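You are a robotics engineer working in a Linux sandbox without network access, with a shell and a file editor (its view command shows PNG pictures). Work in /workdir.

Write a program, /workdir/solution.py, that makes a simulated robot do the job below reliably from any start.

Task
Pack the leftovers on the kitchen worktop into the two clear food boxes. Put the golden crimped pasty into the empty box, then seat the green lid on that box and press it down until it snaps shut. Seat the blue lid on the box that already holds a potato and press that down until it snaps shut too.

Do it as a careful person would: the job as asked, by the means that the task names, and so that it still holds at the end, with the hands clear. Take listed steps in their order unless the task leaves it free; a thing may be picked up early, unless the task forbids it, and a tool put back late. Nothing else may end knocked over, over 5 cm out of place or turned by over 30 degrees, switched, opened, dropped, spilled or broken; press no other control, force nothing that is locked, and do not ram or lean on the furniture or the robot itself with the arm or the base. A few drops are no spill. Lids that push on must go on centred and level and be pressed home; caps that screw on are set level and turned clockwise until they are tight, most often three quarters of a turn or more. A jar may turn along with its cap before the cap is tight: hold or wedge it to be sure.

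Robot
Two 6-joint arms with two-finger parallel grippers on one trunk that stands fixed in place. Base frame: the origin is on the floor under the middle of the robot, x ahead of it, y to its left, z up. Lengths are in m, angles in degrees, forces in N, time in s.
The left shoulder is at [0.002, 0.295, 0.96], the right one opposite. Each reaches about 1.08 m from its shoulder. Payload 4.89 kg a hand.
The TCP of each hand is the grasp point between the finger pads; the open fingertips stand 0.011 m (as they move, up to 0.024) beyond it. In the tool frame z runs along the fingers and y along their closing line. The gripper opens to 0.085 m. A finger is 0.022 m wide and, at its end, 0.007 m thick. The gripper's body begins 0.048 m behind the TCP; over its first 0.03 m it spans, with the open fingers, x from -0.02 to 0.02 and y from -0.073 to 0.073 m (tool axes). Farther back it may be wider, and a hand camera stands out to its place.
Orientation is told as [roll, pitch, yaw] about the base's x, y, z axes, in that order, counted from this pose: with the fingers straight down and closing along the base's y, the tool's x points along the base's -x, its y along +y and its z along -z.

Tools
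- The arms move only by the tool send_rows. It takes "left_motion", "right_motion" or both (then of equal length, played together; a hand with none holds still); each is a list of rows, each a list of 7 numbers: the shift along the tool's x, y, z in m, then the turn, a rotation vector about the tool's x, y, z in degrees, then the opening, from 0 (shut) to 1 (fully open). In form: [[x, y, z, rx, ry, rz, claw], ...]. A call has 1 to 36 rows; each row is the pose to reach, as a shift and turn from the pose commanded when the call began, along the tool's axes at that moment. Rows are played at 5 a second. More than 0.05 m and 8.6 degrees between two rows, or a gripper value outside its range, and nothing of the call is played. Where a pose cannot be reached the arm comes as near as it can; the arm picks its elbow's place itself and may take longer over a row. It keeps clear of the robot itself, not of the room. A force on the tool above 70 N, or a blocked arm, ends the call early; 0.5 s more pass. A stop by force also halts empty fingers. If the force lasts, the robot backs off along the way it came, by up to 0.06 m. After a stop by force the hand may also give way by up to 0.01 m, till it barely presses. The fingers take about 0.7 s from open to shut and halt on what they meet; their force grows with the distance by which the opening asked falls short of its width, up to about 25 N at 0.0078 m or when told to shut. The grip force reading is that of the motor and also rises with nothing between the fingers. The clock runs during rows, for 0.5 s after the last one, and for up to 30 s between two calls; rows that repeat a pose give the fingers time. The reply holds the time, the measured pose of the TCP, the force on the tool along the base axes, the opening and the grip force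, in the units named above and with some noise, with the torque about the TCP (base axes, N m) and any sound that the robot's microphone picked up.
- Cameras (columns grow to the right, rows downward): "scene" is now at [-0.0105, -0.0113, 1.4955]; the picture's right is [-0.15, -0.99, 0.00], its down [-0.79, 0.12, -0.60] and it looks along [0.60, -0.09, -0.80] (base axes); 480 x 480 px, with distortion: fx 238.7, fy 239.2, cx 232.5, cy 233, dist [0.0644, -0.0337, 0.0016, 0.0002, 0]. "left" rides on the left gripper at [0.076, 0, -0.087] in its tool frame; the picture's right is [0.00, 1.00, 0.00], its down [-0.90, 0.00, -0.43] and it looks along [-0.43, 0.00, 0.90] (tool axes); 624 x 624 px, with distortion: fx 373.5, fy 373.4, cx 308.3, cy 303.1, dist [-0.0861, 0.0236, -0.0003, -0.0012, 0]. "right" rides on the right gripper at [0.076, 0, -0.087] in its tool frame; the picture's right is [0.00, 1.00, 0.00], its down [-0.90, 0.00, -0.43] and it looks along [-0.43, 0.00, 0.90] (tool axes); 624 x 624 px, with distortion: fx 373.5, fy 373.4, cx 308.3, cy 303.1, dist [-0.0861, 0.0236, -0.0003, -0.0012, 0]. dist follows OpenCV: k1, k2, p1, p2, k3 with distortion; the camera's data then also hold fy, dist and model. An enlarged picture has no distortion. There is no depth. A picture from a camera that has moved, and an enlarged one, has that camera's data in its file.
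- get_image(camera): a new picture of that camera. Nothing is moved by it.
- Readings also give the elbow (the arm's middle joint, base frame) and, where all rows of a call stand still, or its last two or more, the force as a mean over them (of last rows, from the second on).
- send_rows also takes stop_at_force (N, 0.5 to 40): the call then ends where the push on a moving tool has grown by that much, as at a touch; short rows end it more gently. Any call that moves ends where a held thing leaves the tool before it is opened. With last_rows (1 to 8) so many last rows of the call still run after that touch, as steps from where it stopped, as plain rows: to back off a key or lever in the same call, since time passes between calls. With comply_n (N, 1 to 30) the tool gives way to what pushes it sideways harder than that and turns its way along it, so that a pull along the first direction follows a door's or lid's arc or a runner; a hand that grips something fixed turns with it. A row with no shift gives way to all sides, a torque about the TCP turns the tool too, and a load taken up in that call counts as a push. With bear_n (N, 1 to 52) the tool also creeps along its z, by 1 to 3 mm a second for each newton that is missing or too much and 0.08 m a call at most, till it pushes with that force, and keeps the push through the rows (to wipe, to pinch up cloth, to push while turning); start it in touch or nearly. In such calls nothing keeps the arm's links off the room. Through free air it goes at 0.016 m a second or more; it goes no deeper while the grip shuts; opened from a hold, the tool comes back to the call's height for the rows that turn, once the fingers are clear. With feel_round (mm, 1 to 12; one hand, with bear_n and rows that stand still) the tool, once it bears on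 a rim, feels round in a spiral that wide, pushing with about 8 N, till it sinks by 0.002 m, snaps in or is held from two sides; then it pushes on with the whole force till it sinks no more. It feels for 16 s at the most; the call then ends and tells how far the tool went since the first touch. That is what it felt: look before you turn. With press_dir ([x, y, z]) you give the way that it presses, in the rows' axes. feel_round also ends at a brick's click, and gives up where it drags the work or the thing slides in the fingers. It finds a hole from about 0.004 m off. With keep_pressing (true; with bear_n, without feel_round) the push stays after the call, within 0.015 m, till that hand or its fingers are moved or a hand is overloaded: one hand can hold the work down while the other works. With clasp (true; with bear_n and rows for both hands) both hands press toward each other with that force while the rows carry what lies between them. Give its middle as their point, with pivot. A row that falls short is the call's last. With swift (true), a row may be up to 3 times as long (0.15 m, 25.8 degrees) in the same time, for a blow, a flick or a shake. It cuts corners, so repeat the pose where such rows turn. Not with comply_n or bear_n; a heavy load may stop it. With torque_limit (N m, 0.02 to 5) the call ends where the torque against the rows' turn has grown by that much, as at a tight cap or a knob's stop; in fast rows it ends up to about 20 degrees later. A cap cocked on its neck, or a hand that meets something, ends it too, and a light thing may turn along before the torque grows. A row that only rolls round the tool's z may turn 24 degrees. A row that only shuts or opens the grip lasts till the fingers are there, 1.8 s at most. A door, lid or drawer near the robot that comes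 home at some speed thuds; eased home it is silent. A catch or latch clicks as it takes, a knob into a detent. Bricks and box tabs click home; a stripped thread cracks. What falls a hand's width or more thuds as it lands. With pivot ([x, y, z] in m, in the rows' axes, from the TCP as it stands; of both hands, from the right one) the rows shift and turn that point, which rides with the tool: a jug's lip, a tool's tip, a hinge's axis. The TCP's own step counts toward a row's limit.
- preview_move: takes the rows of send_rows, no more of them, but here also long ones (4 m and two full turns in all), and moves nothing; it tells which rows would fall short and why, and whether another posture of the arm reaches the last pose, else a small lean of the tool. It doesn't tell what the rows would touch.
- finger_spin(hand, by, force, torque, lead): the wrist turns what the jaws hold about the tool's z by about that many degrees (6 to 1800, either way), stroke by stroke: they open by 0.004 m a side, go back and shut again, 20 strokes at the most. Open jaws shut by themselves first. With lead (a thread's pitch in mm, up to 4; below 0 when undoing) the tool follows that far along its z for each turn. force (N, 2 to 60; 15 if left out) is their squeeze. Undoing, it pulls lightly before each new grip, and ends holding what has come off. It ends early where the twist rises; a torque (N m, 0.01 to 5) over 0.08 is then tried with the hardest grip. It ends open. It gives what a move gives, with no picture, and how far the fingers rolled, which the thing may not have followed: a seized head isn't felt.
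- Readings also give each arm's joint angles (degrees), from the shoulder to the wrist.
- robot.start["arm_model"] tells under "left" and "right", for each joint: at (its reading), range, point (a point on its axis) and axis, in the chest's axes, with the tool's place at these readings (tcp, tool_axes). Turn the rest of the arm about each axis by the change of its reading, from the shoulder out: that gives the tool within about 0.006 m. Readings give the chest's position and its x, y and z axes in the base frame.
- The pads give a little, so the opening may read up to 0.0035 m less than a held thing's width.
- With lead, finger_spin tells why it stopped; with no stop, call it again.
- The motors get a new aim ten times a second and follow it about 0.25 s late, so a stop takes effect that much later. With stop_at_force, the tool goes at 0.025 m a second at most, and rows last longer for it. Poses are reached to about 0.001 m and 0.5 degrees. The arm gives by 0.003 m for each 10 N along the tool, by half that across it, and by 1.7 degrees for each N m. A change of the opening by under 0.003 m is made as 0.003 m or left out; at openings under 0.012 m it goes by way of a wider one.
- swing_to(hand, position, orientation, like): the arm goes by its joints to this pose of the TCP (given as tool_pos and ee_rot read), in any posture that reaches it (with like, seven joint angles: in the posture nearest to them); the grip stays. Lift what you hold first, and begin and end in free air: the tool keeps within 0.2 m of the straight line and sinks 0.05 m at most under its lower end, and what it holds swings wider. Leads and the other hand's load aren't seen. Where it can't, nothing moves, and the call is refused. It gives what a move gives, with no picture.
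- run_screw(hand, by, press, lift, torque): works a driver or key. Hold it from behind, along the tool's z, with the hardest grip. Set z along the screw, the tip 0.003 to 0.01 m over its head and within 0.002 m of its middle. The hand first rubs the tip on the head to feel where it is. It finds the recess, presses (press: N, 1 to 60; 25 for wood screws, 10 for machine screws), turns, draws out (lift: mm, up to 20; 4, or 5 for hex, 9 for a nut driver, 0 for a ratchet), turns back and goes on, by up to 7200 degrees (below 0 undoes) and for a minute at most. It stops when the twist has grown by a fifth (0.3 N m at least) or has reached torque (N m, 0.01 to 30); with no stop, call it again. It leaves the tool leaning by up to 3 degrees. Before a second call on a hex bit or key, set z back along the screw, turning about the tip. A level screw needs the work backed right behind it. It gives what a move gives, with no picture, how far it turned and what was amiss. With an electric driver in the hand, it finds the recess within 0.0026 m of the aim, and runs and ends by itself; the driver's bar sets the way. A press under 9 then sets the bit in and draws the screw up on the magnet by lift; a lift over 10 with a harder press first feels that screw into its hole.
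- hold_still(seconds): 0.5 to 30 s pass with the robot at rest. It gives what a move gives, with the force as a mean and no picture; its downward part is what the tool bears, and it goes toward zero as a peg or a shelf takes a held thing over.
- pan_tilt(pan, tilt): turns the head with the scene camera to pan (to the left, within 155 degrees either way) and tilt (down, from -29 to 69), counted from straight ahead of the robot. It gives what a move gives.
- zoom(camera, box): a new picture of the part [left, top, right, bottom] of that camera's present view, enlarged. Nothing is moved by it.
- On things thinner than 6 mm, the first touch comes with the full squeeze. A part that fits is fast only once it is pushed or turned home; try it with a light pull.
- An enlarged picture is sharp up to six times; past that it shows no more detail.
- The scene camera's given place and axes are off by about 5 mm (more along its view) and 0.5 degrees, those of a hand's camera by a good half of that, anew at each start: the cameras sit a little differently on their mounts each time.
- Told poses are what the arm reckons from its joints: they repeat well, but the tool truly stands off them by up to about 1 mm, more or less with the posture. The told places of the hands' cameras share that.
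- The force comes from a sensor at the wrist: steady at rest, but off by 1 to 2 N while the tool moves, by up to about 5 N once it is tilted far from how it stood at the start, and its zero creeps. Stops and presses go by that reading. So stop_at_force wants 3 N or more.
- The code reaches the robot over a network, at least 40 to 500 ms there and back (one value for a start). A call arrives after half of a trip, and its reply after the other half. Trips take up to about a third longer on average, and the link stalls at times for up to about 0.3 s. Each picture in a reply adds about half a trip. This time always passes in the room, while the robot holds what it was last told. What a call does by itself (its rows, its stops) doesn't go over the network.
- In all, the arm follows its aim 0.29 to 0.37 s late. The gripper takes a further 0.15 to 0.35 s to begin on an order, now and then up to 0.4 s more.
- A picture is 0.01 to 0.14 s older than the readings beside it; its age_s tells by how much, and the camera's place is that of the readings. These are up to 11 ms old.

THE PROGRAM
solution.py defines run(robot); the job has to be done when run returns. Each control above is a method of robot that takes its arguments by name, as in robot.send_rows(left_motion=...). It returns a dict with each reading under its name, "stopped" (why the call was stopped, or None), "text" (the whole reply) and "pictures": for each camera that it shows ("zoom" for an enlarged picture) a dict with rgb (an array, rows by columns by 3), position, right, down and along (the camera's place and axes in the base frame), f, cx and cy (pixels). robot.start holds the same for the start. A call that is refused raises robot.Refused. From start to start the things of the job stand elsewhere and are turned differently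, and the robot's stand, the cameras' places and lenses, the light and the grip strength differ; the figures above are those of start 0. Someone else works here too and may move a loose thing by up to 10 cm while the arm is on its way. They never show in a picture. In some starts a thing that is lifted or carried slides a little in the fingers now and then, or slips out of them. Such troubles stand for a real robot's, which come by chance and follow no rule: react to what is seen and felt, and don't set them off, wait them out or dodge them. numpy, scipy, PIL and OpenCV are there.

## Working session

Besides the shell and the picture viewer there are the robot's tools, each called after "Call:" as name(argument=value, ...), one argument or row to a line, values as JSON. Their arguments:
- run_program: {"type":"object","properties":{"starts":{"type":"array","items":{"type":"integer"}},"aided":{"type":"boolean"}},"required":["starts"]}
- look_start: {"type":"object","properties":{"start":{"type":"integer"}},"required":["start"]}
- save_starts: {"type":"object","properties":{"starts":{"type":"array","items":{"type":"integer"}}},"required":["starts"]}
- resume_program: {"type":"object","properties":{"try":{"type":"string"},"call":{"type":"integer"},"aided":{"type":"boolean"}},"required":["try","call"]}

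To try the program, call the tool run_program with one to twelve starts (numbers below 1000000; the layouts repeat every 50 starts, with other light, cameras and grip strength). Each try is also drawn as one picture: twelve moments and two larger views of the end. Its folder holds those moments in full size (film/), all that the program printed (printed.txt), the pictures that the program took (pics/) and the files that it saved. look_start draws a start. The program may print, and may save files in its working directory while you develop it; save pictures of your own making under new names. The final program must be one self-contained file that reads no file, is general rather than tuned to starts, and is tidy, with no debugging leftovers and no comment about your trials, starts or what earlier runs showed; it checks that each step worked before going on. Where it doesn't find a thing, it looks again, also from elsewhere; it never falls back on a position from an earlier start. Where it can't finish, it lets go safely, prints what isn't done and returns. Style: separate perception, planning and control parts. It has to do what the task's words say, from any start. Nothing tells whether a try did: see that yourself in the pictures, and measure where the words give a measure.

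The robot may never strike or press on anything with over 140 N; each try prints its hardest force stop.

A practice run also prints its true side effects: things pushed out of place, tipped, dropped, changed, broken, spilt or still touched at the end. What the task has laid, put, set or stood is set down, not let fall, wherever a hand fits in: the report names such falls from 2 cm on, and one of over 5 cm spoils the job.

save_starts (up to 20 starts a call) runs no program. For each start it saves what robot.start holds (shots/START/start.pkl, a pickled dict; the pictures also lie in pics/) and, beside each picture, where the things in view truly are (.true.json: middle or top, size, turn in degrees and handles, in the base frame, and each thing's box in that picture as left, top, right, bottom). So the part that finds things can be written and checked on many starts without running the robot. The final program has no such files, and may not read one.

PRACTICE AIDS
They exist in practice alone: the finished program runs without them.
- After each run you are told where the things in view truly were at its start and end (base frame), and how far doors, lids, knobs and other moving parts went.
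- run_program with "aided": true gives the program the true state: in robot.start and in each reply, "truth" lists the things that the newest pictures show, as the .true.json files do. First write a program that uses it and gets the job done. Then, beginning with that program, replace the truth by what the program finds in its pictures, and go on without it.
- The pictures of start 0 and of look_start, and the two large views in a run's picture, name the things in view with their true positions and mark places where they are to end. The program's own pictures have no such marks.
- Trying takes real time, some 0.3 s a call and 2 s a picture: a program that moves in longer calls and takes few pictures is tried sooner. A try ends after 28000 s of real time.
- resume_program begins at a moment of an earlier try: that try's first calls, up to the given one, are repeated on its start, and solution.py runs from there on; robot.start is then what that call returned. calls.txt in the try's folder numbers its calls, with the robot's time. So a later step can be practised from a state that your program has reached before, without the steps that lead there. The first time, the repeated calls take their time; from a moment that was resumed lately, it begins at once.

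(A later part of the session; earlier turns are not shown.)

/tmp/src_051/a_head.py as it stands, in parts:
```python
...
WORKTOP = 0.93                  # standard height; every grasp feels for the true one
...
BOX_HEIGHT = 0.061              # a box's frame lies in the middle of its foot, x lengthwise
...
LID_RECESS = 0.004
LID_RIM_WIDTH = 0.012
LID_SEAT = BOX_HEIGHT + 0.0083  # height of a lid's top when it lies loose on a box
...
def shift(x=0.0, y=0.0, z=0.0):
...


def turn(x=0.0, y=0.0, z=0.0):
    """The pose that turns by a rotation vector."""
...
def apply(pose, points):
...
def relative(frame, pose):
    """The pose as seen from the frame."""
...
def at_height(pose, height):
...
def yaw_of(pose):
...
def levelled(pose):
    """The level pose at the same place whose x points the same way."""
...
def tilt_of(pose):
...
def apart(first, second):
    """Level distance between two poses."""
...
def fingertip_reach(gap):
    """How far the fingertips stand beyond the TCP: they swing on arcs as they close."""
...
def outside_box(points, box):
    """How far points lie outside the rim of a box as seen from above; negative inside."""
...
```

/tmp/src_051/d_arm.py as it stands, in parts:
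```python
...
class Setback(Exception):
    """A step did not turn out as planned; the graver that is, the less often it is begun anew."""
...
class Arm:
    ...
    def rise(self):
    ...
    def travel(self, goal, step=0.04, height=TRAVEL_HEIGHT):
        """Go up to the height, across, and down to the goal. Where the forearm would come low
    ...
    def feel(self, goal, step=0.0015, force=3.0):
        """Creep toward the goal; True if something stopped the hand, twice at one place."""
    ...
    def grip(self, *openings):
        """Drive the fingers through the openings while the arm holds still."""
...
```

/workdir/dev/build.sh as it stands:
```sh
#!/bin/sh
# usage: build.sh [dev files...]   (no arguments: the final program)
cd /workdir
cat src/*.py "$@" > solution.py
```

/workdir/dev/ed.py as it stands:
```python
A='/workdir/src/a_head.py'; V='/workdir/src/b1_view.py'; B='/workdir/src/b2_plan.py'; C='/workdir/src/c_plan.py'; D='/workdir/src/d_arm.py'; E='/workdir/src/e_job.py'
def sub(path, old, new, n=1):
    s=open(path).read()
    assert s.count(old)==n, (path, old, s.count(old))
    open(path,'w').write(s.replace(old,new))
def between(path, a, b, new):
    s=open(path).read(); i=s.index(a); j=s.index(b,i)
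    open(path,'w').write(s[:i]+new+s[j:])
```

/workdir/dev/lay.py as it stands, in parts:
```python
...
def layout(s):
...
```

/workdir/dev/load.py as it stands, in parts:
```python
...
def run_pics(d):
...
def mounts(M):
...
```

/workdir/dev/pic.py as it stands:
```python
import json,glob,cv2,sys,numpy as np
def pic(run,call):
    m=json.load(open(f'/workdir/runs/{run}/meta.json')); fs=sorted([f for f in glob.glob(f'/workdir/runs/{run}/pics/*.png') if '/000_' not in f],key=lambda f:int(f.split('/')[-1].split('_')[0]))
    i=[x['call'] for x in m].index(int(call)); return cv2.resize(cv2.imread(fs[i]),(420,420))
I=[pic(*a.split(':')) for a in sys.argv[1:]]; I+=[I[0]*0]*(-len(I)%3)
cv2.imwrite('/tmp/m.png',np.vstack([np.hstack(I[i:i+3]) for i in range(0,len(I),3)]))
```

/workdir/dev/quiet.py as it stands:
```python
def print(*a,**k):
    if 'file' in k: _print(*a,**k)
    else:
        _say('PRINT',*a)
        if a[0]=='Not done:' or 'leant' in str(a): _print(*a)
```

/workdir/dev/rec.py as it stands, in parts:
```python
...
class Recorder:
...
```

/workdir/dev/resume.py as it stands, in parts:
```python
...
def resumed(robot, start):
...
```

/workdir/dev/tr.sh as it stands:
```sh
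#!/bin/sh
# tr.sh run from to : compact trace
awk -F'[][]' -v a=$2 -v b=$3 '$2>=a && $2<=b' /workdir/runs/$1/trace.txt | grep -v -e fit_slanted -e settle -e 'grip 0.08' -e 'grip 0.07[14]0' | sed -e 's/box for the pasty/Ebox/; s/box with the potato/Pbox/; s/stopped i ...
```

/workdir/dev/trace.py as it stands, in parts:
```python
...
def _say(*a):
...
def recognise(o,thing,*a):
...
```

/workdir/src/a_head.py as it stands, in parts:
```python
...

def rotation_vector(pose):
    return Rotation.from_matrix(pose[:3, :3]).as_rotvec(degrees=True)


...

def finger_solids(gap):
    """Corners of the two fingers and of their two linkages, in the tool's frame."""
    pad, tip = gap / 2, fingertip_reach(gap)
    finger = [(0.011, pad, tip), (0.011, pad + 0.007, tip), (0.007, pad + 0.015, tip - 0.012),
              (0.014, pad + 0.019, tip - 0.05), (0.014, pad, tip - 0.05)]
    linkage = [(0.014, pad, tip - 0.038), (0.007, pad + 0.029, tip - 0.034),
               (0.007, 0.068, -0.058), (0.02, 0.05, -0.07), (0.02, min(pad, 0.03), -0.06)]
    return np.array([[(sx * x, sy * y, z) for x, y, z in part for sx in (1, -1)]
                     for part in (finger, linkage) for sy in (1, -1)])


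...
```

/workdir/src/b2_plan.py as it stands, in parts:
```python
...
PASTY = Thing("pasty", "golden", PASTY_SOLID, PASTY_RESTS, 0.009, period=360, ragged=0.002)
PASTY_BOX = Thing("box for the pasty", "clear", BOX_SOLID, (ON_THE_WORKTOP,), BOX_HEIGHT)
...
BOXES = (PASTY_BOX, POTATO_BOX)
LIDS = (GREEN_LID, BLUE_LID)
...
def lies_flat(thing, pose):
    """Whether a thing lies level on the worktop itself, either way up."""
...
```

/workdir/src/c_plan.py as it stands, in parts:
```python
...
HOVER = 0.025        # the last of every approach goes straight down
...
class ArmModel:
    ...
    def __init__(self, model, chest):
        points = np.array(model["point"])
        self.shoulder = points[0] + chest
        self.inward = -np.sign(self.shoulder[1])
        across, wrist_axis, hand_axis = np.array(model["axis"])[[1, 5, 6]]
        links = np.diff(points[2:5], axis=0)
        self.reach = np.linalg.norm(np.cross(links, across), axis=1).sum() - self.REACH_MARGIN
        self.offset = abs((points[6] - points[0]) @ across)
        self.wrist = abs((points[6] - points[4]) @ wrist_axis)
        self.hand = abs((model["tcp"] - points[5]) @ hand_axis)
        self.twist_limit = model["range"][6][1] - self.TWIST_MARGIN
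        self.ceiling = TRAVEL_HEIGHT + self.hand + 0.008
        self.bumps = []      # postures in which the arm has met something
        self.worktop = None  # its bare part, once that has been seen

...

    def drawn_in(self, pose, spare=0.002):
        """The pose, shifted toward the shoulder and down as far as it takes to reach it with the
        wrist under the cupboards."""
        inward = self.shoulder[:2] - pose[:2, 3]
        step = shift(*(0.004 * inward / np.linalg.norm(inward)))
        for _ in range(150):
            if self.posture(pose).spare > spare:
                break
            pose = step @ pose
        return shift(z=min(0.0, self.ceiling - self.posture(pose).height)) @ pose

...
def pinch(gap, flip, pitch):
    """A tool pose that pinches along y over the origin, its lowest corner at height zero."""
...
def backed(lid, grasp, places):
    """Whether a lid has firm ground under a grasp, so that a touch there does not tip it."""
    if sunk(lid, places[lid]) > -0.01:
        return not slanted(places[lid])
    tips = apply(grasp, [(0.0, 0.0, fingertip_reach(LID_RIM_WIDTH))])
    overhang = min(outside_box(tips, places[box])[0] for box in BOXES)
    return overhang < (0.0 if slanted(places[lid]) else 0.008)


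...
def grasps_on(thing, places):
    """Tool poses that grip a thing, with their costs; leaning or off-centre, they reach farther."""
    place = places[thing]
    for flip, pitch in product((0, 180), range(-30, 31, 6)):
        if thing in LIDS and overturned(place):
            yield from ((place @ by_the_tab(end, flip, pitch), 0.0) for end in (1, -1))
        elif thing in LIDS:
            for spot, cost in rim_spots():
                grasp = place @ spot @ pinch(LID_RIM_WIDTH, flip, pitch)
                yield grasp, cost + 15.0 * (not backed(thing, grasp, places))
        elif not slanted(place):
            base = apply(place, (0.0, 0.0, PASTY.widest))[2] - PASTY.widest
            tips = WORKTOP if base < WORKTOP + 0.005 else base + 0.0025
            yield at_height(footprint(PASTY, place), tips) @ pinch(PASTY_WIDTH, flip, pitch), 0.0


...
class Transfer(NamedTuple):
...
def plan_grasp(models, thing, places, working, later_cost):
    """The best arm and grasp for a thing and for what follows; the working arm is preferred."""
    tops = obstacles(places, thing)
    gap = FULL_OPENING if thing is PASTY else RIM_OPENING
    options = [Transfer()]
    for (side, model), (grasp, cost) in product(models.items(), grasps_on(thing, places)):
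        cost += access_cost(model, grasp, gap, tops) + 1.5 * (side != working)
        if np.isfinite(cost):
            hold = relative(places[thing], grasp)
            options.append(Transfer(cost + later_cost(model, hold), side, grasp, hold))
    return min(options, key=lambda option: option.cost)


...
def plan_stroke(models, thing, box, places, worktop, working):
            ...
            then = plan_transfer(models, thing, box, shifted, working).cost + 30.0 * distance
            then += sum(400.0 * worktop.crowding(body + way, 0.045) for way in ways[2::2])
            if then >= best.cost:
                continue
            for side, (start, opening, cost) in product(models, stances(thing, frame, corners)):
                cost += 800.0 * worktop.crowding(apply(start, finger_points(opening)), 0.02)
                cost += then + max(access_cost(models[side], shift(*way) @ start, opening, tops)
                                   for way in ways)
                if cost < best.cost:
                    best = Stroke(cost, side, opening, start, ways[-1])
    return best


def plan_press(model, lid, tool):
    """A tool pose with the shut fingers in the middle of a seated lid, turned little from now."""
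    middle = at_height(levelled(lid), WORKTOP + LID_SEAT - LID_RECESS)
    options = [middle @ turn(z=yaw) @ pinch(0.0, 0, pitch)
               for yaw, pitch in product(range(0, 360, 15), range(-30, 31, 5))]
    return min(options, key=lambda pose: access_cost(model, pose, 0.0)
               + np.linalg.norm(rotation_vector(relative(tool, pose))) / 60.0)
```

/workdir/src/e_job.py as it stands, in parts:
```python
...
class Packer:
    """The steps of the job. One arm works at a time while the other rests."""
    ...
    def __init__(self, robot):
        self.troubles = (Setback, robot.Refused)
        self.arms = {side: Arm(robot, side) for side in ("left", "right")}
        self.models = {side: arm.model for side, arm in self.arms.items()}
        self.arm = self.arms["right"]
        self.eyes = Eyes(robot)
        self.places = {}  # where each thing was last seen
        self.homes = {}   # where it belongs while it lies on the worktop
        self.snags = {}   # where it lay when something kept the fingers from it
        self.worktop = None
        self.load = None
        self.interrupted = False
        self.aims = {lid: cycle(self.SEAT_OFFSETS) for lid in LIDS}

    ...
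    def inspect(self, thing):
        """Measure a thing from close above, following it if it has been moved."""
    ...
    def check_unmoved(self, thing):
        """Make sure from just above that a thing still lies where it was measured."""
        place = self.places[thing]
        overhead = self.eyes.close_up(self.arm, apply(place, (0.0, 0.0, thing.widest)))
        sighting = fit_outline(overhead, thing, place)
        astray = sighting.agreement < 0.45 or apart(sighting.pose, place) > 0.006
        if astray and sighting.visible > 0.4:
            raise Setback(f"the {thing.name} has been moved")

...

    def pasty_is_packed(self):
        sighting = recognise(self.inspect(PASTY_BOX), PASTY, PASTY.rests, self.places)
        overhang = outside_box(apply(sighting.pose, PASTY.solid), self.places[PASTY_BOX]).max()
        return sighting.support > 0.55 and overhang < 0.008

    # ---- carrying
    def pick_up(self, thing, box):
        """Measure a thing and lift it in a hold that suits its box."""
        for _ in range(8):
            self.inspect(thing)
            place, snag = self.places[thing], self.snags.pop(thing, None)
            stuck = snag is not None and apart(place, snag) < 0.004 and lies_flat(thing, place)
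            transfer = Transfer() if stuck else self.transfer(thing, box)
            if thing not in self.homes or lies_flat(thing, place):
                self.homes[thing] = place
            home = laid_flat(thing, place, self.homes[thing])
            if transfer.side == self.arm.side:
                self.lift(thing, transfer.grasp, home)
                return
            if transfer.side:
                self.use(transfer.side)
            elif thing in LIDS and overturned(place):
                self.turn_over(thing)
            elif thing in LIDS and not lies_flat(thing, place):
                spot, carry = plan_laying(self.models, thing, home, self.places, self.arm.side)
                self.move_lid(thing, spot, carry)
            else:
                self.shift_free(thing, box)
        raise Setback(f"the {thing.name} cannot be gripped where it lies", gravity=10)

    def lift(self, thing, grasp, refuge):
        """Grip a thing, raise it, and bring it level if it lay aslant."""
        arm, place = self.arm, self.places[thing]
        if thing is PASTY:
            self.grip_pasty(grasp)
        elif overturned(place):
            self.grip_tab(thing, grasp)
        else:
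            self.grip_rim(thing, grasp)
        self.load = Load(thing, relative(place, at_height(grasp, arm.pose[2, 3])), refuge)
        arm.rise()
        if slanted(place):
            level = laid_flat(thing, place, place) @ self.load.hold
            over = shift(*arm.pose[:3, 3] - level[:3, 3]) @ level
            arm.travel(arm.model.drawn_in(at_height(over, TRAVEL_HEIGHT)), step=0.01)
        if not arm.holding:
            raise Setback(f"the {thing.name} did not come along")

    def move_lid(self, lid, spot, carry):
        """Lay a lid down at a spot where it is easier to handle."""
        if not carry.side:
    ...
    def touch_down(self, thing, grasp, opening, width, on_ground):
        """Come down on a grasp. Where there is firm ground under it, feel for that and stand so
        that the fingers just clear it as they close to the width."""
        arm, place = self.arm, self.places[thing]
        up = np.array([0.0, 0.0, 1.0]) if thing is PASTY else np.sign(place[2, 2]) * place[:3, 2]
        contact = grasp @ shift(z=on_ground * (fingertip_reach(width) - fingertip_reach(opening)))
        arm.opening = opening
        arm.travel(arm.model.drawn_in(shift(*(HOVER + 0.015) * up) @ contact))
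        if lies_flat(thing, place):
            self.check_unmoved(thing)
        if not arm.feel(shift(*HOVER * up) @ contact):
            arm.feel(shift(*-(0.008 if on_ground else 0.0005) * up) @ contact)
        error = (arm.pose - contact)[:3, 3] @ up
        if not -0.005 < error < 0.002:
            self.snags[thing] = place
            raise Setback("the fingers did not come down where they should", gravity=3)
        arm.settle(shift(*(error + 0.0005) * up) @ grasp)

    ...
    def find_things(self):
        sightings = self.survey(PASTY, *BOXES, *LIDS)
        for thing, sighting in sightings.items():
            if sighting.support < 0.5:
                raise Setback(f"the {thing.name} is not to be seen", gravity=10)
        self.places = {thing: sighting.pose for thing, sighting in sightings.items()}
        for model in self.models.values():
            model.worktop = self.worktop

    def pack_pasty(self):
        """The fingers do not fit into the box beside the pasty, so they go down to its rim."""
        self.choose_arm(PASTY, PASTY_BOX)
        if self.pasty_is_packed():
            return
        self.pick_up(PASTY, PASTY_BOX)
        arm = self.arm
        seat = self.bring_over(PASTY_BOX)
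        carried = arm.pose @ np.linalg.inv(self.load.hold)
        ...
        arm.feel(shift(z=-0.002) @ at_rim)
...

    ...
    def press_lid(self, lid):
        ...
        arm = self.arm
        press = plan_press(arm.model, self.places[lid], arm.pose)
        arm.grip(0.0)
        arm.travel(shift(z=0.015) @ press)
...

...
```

```bash
cd /workdir; dev/tr.sh 055_start13 48 60 | cut -c1-170; grep "\[60\] see pasty" runs/055_start13/trace.txt; dev/tr.sh 055_start13 96 104 | cut -c1-170; grep -E "STROKE|check_unm" runs/055_start180/trace.txt | cut -c1-150; grep -h "see pasty" runs/0[45]*/trace.txt | grep -E "TRUE.* 0\.9[5-9][0-9]\] y" | sed 's/.*see pasty \(\S*\) \[\S* \S* \(\S*\) \S* \(\S*\)\] TRUE \[\S* \S* \(\S*\) \S*/\1 \2 \3 |\4/' | sort -k6 | uniq | paste - - | head -60; python3 dev/pic.py 055_start13:60 055_start63:27 055_start63:42
```

```text
[48] grip 0.0720 z 0.9490 gap 0.0718 g 0.4
[49] grip 0.0680 z 0.9492 gap 0.0710 g 0.0
[51] grip 0.0670 z 0.9495 gap 0.0684 g 3.3
[52] grip 0.0700 z 0.9495 gap 0.0710 g 0.0
[53] grip 0.0660 z 0.9499 gap 0.0677 g 5.1
[54] DONE pick_up right lean 18
[55] PRINT   [55] STOP  9 (right hand): the held thing left the tool
[55] PRINT Setback:  9 (right hand): the held thing left the tool
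[56] grip 0.0689 z 1.0359 gap 0.0692 g 0.0
[56] DONE set_down right lean 18
[60] see Ebox 0.96/1.00 [0.8714 -0.0822 y45.7] TRUE [0.871, -0.082, 0.96] y-134.0 t0
[60] see pasty 0.91/1.00 [0.8757 -0.0790 0.9748 y-98.7 t116.9] TRUE [0.859, -0.074, 0.963] y-114.0 t118
[60] DONE pack_pasty right lean 10
[60] see pasty 0.91/1.00 [0.8757 -0.0790 0.9748 y-98.7 t116.9] TRUE [0.859, -0.074, 0.963] y-114.0 t118 [0.923, 1.002]
[99] feel False [ 0.1 -0.1 -0.3] z 1.0257 gap 0.0118 g 31.3
[101] check_load green lid 0.45/0.45 (0.2 0.0 1.0 mm; -1.3 0.1 0.0 deg) [0.8731 -0.0838 1.0053 y45.6 t4.2] TRUE [0.873, -0.084, 0.996] y-134.0 t4
[104] feel True [-0.6  0.4  6.8] z 1.0233 gap 0.0118 g 31.5
[104] PRINT Setback: the green lid does not lie on the box
[21] STROKE left 18.173093408255568 0.04 [-0.0490443   0.10952012  0.        ]
[23] check_unmoved pasty 0.14/0.30 (-9.4 11.2 0.0 mm; 0.0 -0.0 -18.7 deg) [0.9672 0.1750 0.9300 y-144.0 t0.0] TRUE [0.953, 0.174, 0.947] y-125.0 t0 [0
[37] check_unmoved pasty 0.92/1.00 (-0.3 0.5 0.0 mm; 0.0 -0.0 -0.2 deg) [0.9105 0.2817 0.9300 y-141.4 t0.0] TRUE [0.91, 0.281, 0.947] y-141.0 t0 [0.93
[46] STROKE left 37.12797975424605 0.04 [0.02961934 0.0047639  0.        ]
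[48] check_unmoved pasty 0.33/0.44 (0.8 -0.0 0.0 mm; 0.0 -0.0 -0.0 deg) [0.9087 0.2812 0.9300 y-141.1 t0.0] TRUE [0.91, 0.281, 0.947] y-141.0 t0 [0.93
[60] check_unmoved pasty 0.91/1.00 (-0.9 0.5 0.0 mm; 0.0 -0.0 -0.2 deg) [0.9177 0.2869 0.9300 y-141.1 t0.0] TRUE [0.917, 0.287, 0.947] y-140.0 t0 [0.9
[69] STROKE left 41.2886184752459 0.04 [-0.04278654 -0.11211294  0.        ]
[71] check_unmoved pasty 0.56/0.59 (1.6 0.1 0.0 mm; 0.0 -0.0 -0.2 deg) [0.9159 0.2860 0.9300 y-140.9 t0.0] TRUE [0.917, 0.287, 0.947] y-140.0 t0 [0.93
[81] STROKE left 41.25559574086539 0.04 [-0.04277023 -0.11211916  0.        ]
[83] check_unmoved pasty 0.56/0.59 (2.5 0.1 0.0 mm; 0.0 -0.0 -0.2 deg) [0.9155 0.2855 0.9300 y-140.9 t0.0] TRUE [0.917, 0.287, 0.947] y-140.0 t0 [0.93
[93] STROKE left 41.253425302442956 0.04 [-0.04278466 -0.11211366  0.        ]
[95] check_unmoved pasty 0.56/0.59 (2.2 0.1 0.0 mm; 0.0 -0.0 -0.4 deg) [0.9157 0.2859 0.9300 y-141.0 t0.0] TRUE [0.917, 0.287, 0.947] y-140.0 t0 [0.93
[105] STROKE left 41.26658042436534 0.04 [-0.04273056 -0.11213429  0.        ]
[107] check_unmoved pasty 0.56/0.59 (1.5 -0.1 0.0 mm; 0.0 -0.0 -0.1 deg) [0.9158 0.2860 0.9300 y-141.0 t0.0] TRUE [0.917, 0.287, 0.947] y-140.0 t0 [0.
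[117] STROKE left 41.241856117477035 0.04 [-0.04272769 -0.11213538  0.        ]
[119] check_unmoved pasty 0.56/0.59 (1.7 0.4 0.0 mm; 0.0 -0.0 0.0 deg) [0.9158 0.2856 0.9300 y-140.9 t0.0] TRUE [0.917, 0.287, 0.947] y-140.0 t0 [0.93
[129] STROKE left 41.463082529330855 0.04 [-0.04280458 -0.11210605  0.        ]
[140] STROKE left 41.23279109757502 0.04 [-0.04279493 -0.11210974  0.        ]
[142] check_unmoved pasty 0.56/0.59 (1.3 0.1 0.0 mm; 0.0 -0.0 -0.1 deg) [0.9159 0.2861 0.9300 y-141.0 t0.0] TRUE [0.917, 0.287, 0.947] y-140.0 t0 [0.9
[152] STROKE left 41.24917664043632 0.04 [-0.04275652 -0.1121244   0.        ]
[154] check_unmoved pasty 0.56/0.61 (1.5 0.3 0.0 mm; 0.0 -0.0 -0.2 deg) [0.9159 0.2859 0.9300 y-141.0 t0.0] TRUE [0.917, 0.287, 0.947] y-140.0 t0 [0.9
0.92/1.00 0.9630 t180.0 |0.964] t26 [0.921, 1.007]	0.96/1.00 0.9630 t180.0 |0.964] t26 [0.921, 1.007]
0.93/1.00 0.9630 t180.0 |0.963] t24 [0.922, 1.004]	0.91/1.00 0.9748 t116.9 |0.963] t118 [0.923, 1.002]
0.88/1.00 0.9630 t180.0 |0.963] t25 [0.923, 1.004]	0.97/1.00 0.9676 t146.6 |0.963] t25 [0.924, 1.002]
0.94/1.00 0.9630 t180.0 |0.963] t25 [0.925, 1.001]	0.97/1.00 0.9515 t39.0 |0.964] t30 [0.925, 1.003]
1.00/1.00 0.9421 t23.0 |0.962] t24 [0.925, 1.0]	0.77/1.00 0.9630 t180.0 |0.962] t25 [0.926, 0.998]
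0.85/1.00 0.9630 t180.0 |0.962] t24 [0.926, 0.998]	0.88/1.00 0.9630 t180.0 |0.962] t24 [0.926, 0.998]
0.88/1.00 0.9673 t159.7 |0.962] t24 [0.926, 0.998]	0.92/1.00 0.9630 t180.0 |0.962] t24 [0.926, 0.998]
0.92/1.00 0.9671 t157.6 |0.962] t24 [0.926, 0.998]	0.89/1.00 0.9630 t180.0 |0.962] t25 [0.926, 0.999]
0.91/1.00 0.9630 t180.0 |0.962] t25 [0.926, 0.999]	0.91/1.00 0.9630 t180.0 |0.963] t25 [0.926, 0.999]
0.98/1.00 0.9673 t160.1 |0.962] t25 [0.926, 0.999]	1.00/1.00 0.9417 t22.8 |0.962] t25 [0.926, 0.999]
1.00/1.00 0.9434 t25.1 |0.963] t26 [0.926, 0.999]	1.00/1.00 0.9434 t25.2 |0.963] t25 [0.926, 0.999]
1.00/1.00 0.9468 t30.6 |0.962] t25 [0.926, 0.999]	0.91/1.00 0.9630 t180.0 |0.963] t25 [0.927, 0.998]
1.00/1.00 0.9421 t23.4 |0.963] t25 [0.927, 0.998]	1.00/1.00 0.9419 t22.9 |0.962] t24 [0.928, 0.996]
0.86/1.00 0.9630 t180.0 |0.963] t25 [0.928, 0.997]	0.91/1.00 0.9630 t180.0 |0.963] t25 [0.929, 0.996]
0.97/1.00 0.9481 t32.8 |0.963] t25 [0.929, 0.997]	0.94/1.00 0.9630 t180.0 |0.963] t25 [0.93, 0.995]
0.88/1.00 0.9630 t180.0 |0.963] t25 [0.93, 0.996]	0.88/1.00 0.9630 t180.0 |0.963] t25 [0.932, 0.994]
0.77/1.00 0.9630 t180.0 |0.966] t29 [0.933, 0.998]	0.97/1.00 0.9705 t150.0 |0.966] t28 [0.933, 0.998]
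0.72/1.00 0.9806 t145.4 |0.992] t12 [0.965, 1.019]	0.66/1.00 0.9718 t161.8 |0.995] t7 [0.972, 1.018]
```

View /tmp/m.png

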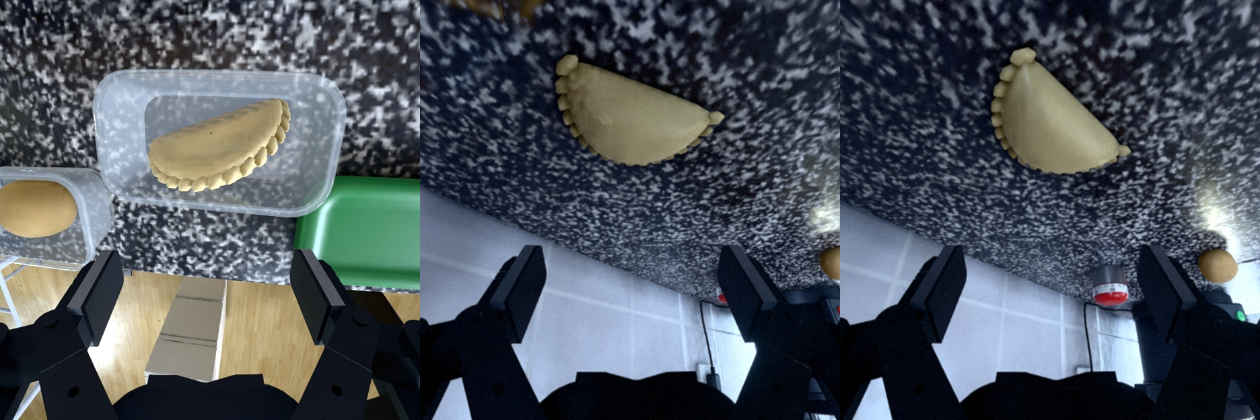

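```bash
cd /workdir; cat dev/resume.py; sed -n 55,62p runs/055_start13/calls.txt; head -6 runs/055_start13/trace.txt | cut -c1-110
```

```text
# ---- dev: fill in what a resumed start lacks
import pickle
def resumed(robot, start):
    s=pickle.load(open('/workdir/shots/%d/start.pkl'%(start%50),'rb'))
    for k in s:
        if k not in robot.start or (k=='pictures' and not robot.start[k]): robot.start[k]=s[k]
    return robot
55 141.2 s send_rows
56 143.4 s send_rows
57 151.7 s send_rows
58 153.1 s send_rows
59 155.0 s send_rows
60 155.2 s get_image
61 160.5 s send_rows
62 160.7 s get_image
[6] see pasty 0.86/1.00 [0.9916 -0.2610 0.9300 y-100.5 t0.0] TRUE [1.017, -0.273, 0.947] y-102.0 t0 [0.93, 0.9
[6] see box for the pasty 0.82/1.00 [0.8542 -0.0760 0.9300 y48.6 t0.0] TRUE [0.874, -0.082, 0.96] y-132.0 t0 [
[6] see box with the potato 0.95/1.00 [0.9179 0.1010 0.9300 y48.3 t0.0] TRUE [0.943, 0.098, 0.96] y-132.0 t0 [
[6] see green lid 0.98/1.00 [0.6926 -0.1416 0.9570 y48.4 t0.0] 
[6] see blue lid 0.75/1.00 [1.0320 0.2178 0.9570 y47.2 t0.0] 
[10] see blue lid 0.80/1.00 [1.0482 0.2171 0.9570 y48.3 t0.0] 
```

```bash
cd /workdir/dev; python3 - <<'EOF'
from ed import *
# snags
sub(E,'''            place, snag = self.places[thing], self.snags.pop(thing, None)
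            stuck = snag is not None and apart(place, snag) < 0.004 and lies_flat(thing, place)
            transfer = Transfer() if stuck else self.transfer(thing, box)
''','''            place, transfer = self.places[thing], self.transfer(thing, box)
''')
sub(E,'''            self.snags[thing] = place
''','''            for model in self.models.values():
                model.snags.append(fingertips(grasp))
''')
sub(E,'''        self.snags = {}   # where it lay when something kept the fingers from it
''','')
sub(E,'''            raise Setback(f"the {thing.name} did not come along")
''','''            raise Setback(f"the {thing.name} did not come along")
        for model in self.models.values():
            model.snags.clear()
''')
sub(C,'''        self.worktop = None  # its''','''        self.snags = []      # places that the fingertips could not get down to
        self.worktop = None  # its''')
sub(C,'''    def drawn_in(''','''    def snagged(self, pose):
        return any(np.linalg.norm(fingertips(pose) - snag) < 0.016 for snag in self.snags)

    def drawn_in(''')
sub(A,'''def finger_solids(''','''def fingertips(tool):
    """The point between the tips of nearly shut fingers."""
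    return apply(tool, (0.0, 0.0, fingertip_reach(LID_RIM_WIDTH)))


def finger_solids(''')
sub(A,'''def rotation_vector(''','''def on_edge(pose):
    return 50.0 < tilt_of(pose) < 135.0


def rotation_vector(''')
sub(C,'''    tips = apply(grasp, [(0.0, 0.0, fingertip_reach(LID_RIM_WIDTH))])
    overhang = min(outside_box(tips, places[box])[0] for box in BOXES)
''','''    overhang = min(outside_box([fingertips(grasp)], places[box])[0] for box in BOXES)
''')
sub(C,'''        if np.isfinite(cost):
            hold =''','''        if np.isfinite(cost) and not model.snagged(grasp):
            hold =''')
sub(C,"                if cost < best.cost:","                if cost < best.cost and not models[side].snagged(start):")
sub(C,'''    if thing is PASTY:
        headings, distances = yaw_of(places[box]) + np.arange(0, 360, 15), (0.03, 0.06, 0.09, 0.12)
    else:
        headings, distances = yaw_of(foot) + np.arange(0, 360, 90), (0.02, 0.04)
''','''    if thing in LIDS:
        headings, distances = yaw_of(foot) + np.arange(0, 360, 90), (0.02, 0.04)
    elif on_edge(places[thing]):  # a push from the domed side tips it onto its foot
        footward = np.degrees(np.arctan2(-places[thing][1, 2], -places[thing][0, 2]))
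        headings, distances = footward + np.arange(-60, 61, 15), (0.06, 0.09)
    else:
        headings, distances = yaw_of(places[box]) + np.arange(0, 360, 15), (0.03, 0.06, 0.09, 0.12)
''')
between(C,'def plan_press(','''    return min(options, key=lambda pose: access_cost''','''def plan_toppling(model, pasty, box, tool):
    """The start and the way of a stroke that tips over a pasty that stands on edge in its box."""
    corners = apply(relative(box, pasty), PASTY.solid)
    along, aside, _ = corners[corners[:, 2].argmax()]
    first, last = aside + np.sign(aside) * 0.024, -np.sign(aside) * 0.015
    start = plan_poke(model, box @ shift(along, first, BOX_HEIGHT + 0.0015), tool)
    return start, (last - first) * box[:3, 1]


def plan_poke(model, spot, tool):
    """A tool pose with the tips of the shut fingers on a spot, turned little from now."""
    options = [spot @ turn(z=yaw) @ pinch(0.0, 0, pitch)
               for yaw, pitch in product(range(0, 360, 15), range(-30, 31, 5))]
''')
sub(E,'''        press = plan_press(arm.model, self.places[lid], arm.pose)
''','''        middle = at_height(levelled(self.places[lid]), WORKTOP + LID_SEAT - LID_RECESS)
        press = plan_poke(arm.model, middle, arm.pose)
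''')
sub(E,'''        astray = sighting.agreement < 0.45 or apart(sighting.pose, place) > 0.006
        if astray and sighting.visible > 0.4:''','''        astray = sighting.agreement < 0.3 or apart(sighting.pose, place) > 0.006
        if astray and sighting.visible > 0.6:''')
sub(E,'''    def pasty_is_packed(self):
        sighting = recognise(self.inspect(PASTY_BOX), PASTY, PASTY.rests, self.places)
        overhang = outside_box(apply(sighting.pose, PASTY.solid), self.places[PASTY_BOX]).max()
        return sighting.support > 0.55 and overhang < 0.008
''','''    def pasty_in_box(self):
        """The pasty's pose if it is in its box, else None."""
        sighting = recognise(self.inspect(PASTY_BOX), PASTY, PASTY.rests, self.places)
        overhang = outside_box(apply(sighting.pose, PASTY.solid), self.places[PASTY_BOX]).max()
        return sighting.pose if sighting.support > 0.55 and overhang < 0.008 else None
''')
sub(E,'''    def pack_pasty(self):''','''    def bed_pasty(self):
        """If the pasty is in its box, see to it that it lies low enough for the lid; else False."""
        for _ in range(5):
            pasty = self.pasty_in_box()
            if pasty is None or not on_edge(pasty):
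                return pasty is not None
            arm = self.arm
            start, way = plan_toppling(arm.model, pasty, self.places[PASTY_BOX], arm.pose)
            arm.grip(0.0)
            arm.travel(shift(z=HOVER) @ start)
            arm.feel(start)
            arm.feel(arm.model.drawn_in(shift(*way) @ arm.pose), step=0.003)
            arm.rise()
        raise Setback("the pasty stands on edge in its box", gravity=10)

    def pack_pasty(self):''')
sub(E,"self.pasty_is_packed()","self.bed_pasty()",2)
EOF
cat > mk15.py <<'EOF'
from lay import *
ms,P,R,st=layout(13); mt=mounts(run_pics('/workdir/runs/055_start13'))
pickle.dump(({k.name:v for k,v in P.items()},mt),open('/workdir/dev/s15.pkl','wb')); print(mt.keys())
EOF
python3 mk15.py
cat > e15.py <<'EOF'
def run(robot):
    global R
    R=Recorder(resumed(robot,13)); p=Packer(R)
    P,p.eyes.mounts=pickle.load(open('/workdir/dev/s15.pkl','rb'))
    p.places={k:P[k.name] for k in (PASTY,*BOXES,*LIDS)}
    try: _say('bed',p.bed_pasty())
    except Setback as e: _say(e)
EOF
cd ..; dev/build.sh dev/rec.py dev/trace.py dev/quiet.py dev/resume.py dev/e15.py; python3 -c "import solution"
```

```text
dict_keys(['right'])
```

Call:
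resume_program(
  try="055_start13",
  call=59,
  aided=true,
)

```text
start 13: the program ran to its end; ended at 250 s after 33 calls; force stops 0; side effects: none; picture: runs/056_start13/film.png
truly, at the start (base frame, m): pasty middle [1.017, -0.273, 0.947], turned -102.0 degrees; food box middle [0.874, -0.082, 0.96], turned -132.0 degrees; food box middle [0.943, 0.098, 0.96], turned -132.0 degrees; cooker front left knob middle [0.263, -0.543, 0.857], turned to 180.0 degrees (shut 180.0, open 0.0); cooker back left knob middle [0.194, -0.62, 0.857], turned to 180.0 degrees (shut 180.0, open 0.0)
truly, at the end (base frame, m): pasty middle [0.868, -0.082, 0.964], turned -122.0 degrees; food box middle [0.871, -0.083, 0.96], turned -134.0 degrees; food box middle [0.943, 0.098, 0.96], turned -132.0 degrees; lid middle [0.708, -0.148, 0.948], turned -132.0 degrees; baking potato middle [0.943, 0.098, 0.959], turned -132.0 degrees; top north units drawer middle [1.06, -0.012, 0.805], slid to 0.0 (shut 0.0, open 0.475); lid middle [1.064, 0.218, 0.948], turned -132.0 degrees; saucepan lid middle [0.722, -0.427, 1.045], turned 168.0 degrees
truly, parts that move: cooker front left knob turns from 180 (shut) to 0 (open) degrees: 180 at the start, 180 to 180 on the way, 180 at the end; cooker back left knob turns from 180 (shut) to 0 (open) degrees: 180 at the start, 180 to 180 on the way, 180 at the end; top north units drawer slides from 0 (shut) to 475 (open) mm: 0 at the start, 0 to 0 on the way, 0 at the end; dial turns from 0 (shut) to 355 (open) degrees: 0 at the start, 0 to 0 on the way, 0 at the end; second north units drawer slides from 0 (shut) to 475 (open) mm: 0 at the start, 0 to 0 on the way, 0 at the end
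```

```bash
cd /workdir && dev/tr.sh 056_start13 0 40; wc -l src/*.py
```

```text
[2] see Ebox 0.96/1.00 [0.8713 -0.0819 y45.7] TRUE [0.871, -0.082, 0.96] y-134.0 t0
[2] see pasty 0.81/1.00 [0.8764 -0.0813 0.9707 y31.6 t76.1] TRUE [0.859, -0.074, 0.963] y-114.0 t118
[3] grip 0.0000 z 1.0602 gap 0.0000 g 26.1
[5] feel False [-0.2 -0.6 -0.3] z 1.0189 gap 0.0000 g 26.1
[6] feel False [0.2 0.5 0.5] z 1.0194 gap 0.0000 g 25.9
[10] see Ebox 0.95/1.00 [0.8713 -0.0820 y45.7] TRUE [0.871, -0.082, 0.96] y-134.0 t0
[10] see pasty 0.83/1.00 [0.8765 -0.0816 0.9712 y30.7 t77.6] TRUE [0.859, -0.074, 0.963] y-114.0 t118
[11] grip 0.0000 z 1.0599 gap 0.0000 g 26.5
[13] feel False [ 0.5 -0.2 -0.2] z 1.0190 gap 0.0000 g 25.4
[14] feel False [-0.1  0.5 -0.1] z 1.0189 gap 0.0000 g 26.0
[18] see Ebox 0.94/1.00 [0.8713 -0.0820 y45.7] TRUE [0.871, -0.082, 0.96] y-134.0 t0
[18] see pasty 0.91/1.00 [0.8758 -0.0800 0.9747 y-101.2 t116.8] TRUE [0.859, -0.075, 0.963] y-116.0 t118
[19] grip 0.0000 z 1.0598 gap 0.0000 g 25.3
[21] feel False [-0.1 -0.1 -0.4] z 1.0177 gap 0.0000 g 26.1
[29] feel True [-18.6  18.7   2. ] z 1.0197 gap 0.0000 g 25.8
[33] see Ebox 0.96/1.00 [0.8711 -0.0837 y45.7] TRUE [0.871, -0.083, 0.96] y-134.0 t0
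[33] see pasty 0.44/0.66 [0.9490 0.1201 y50.3] TRUE [0.868, -0.082, 0.964] y-122.0 t108
[33] bed False
  135 src/a_head.py
   84 src/b1_view.py
  321 src/b2_plan.py
  445 src/c_plan.py
  135 src/d_arm.py
  499 src/e_job.py
 1619 total
```

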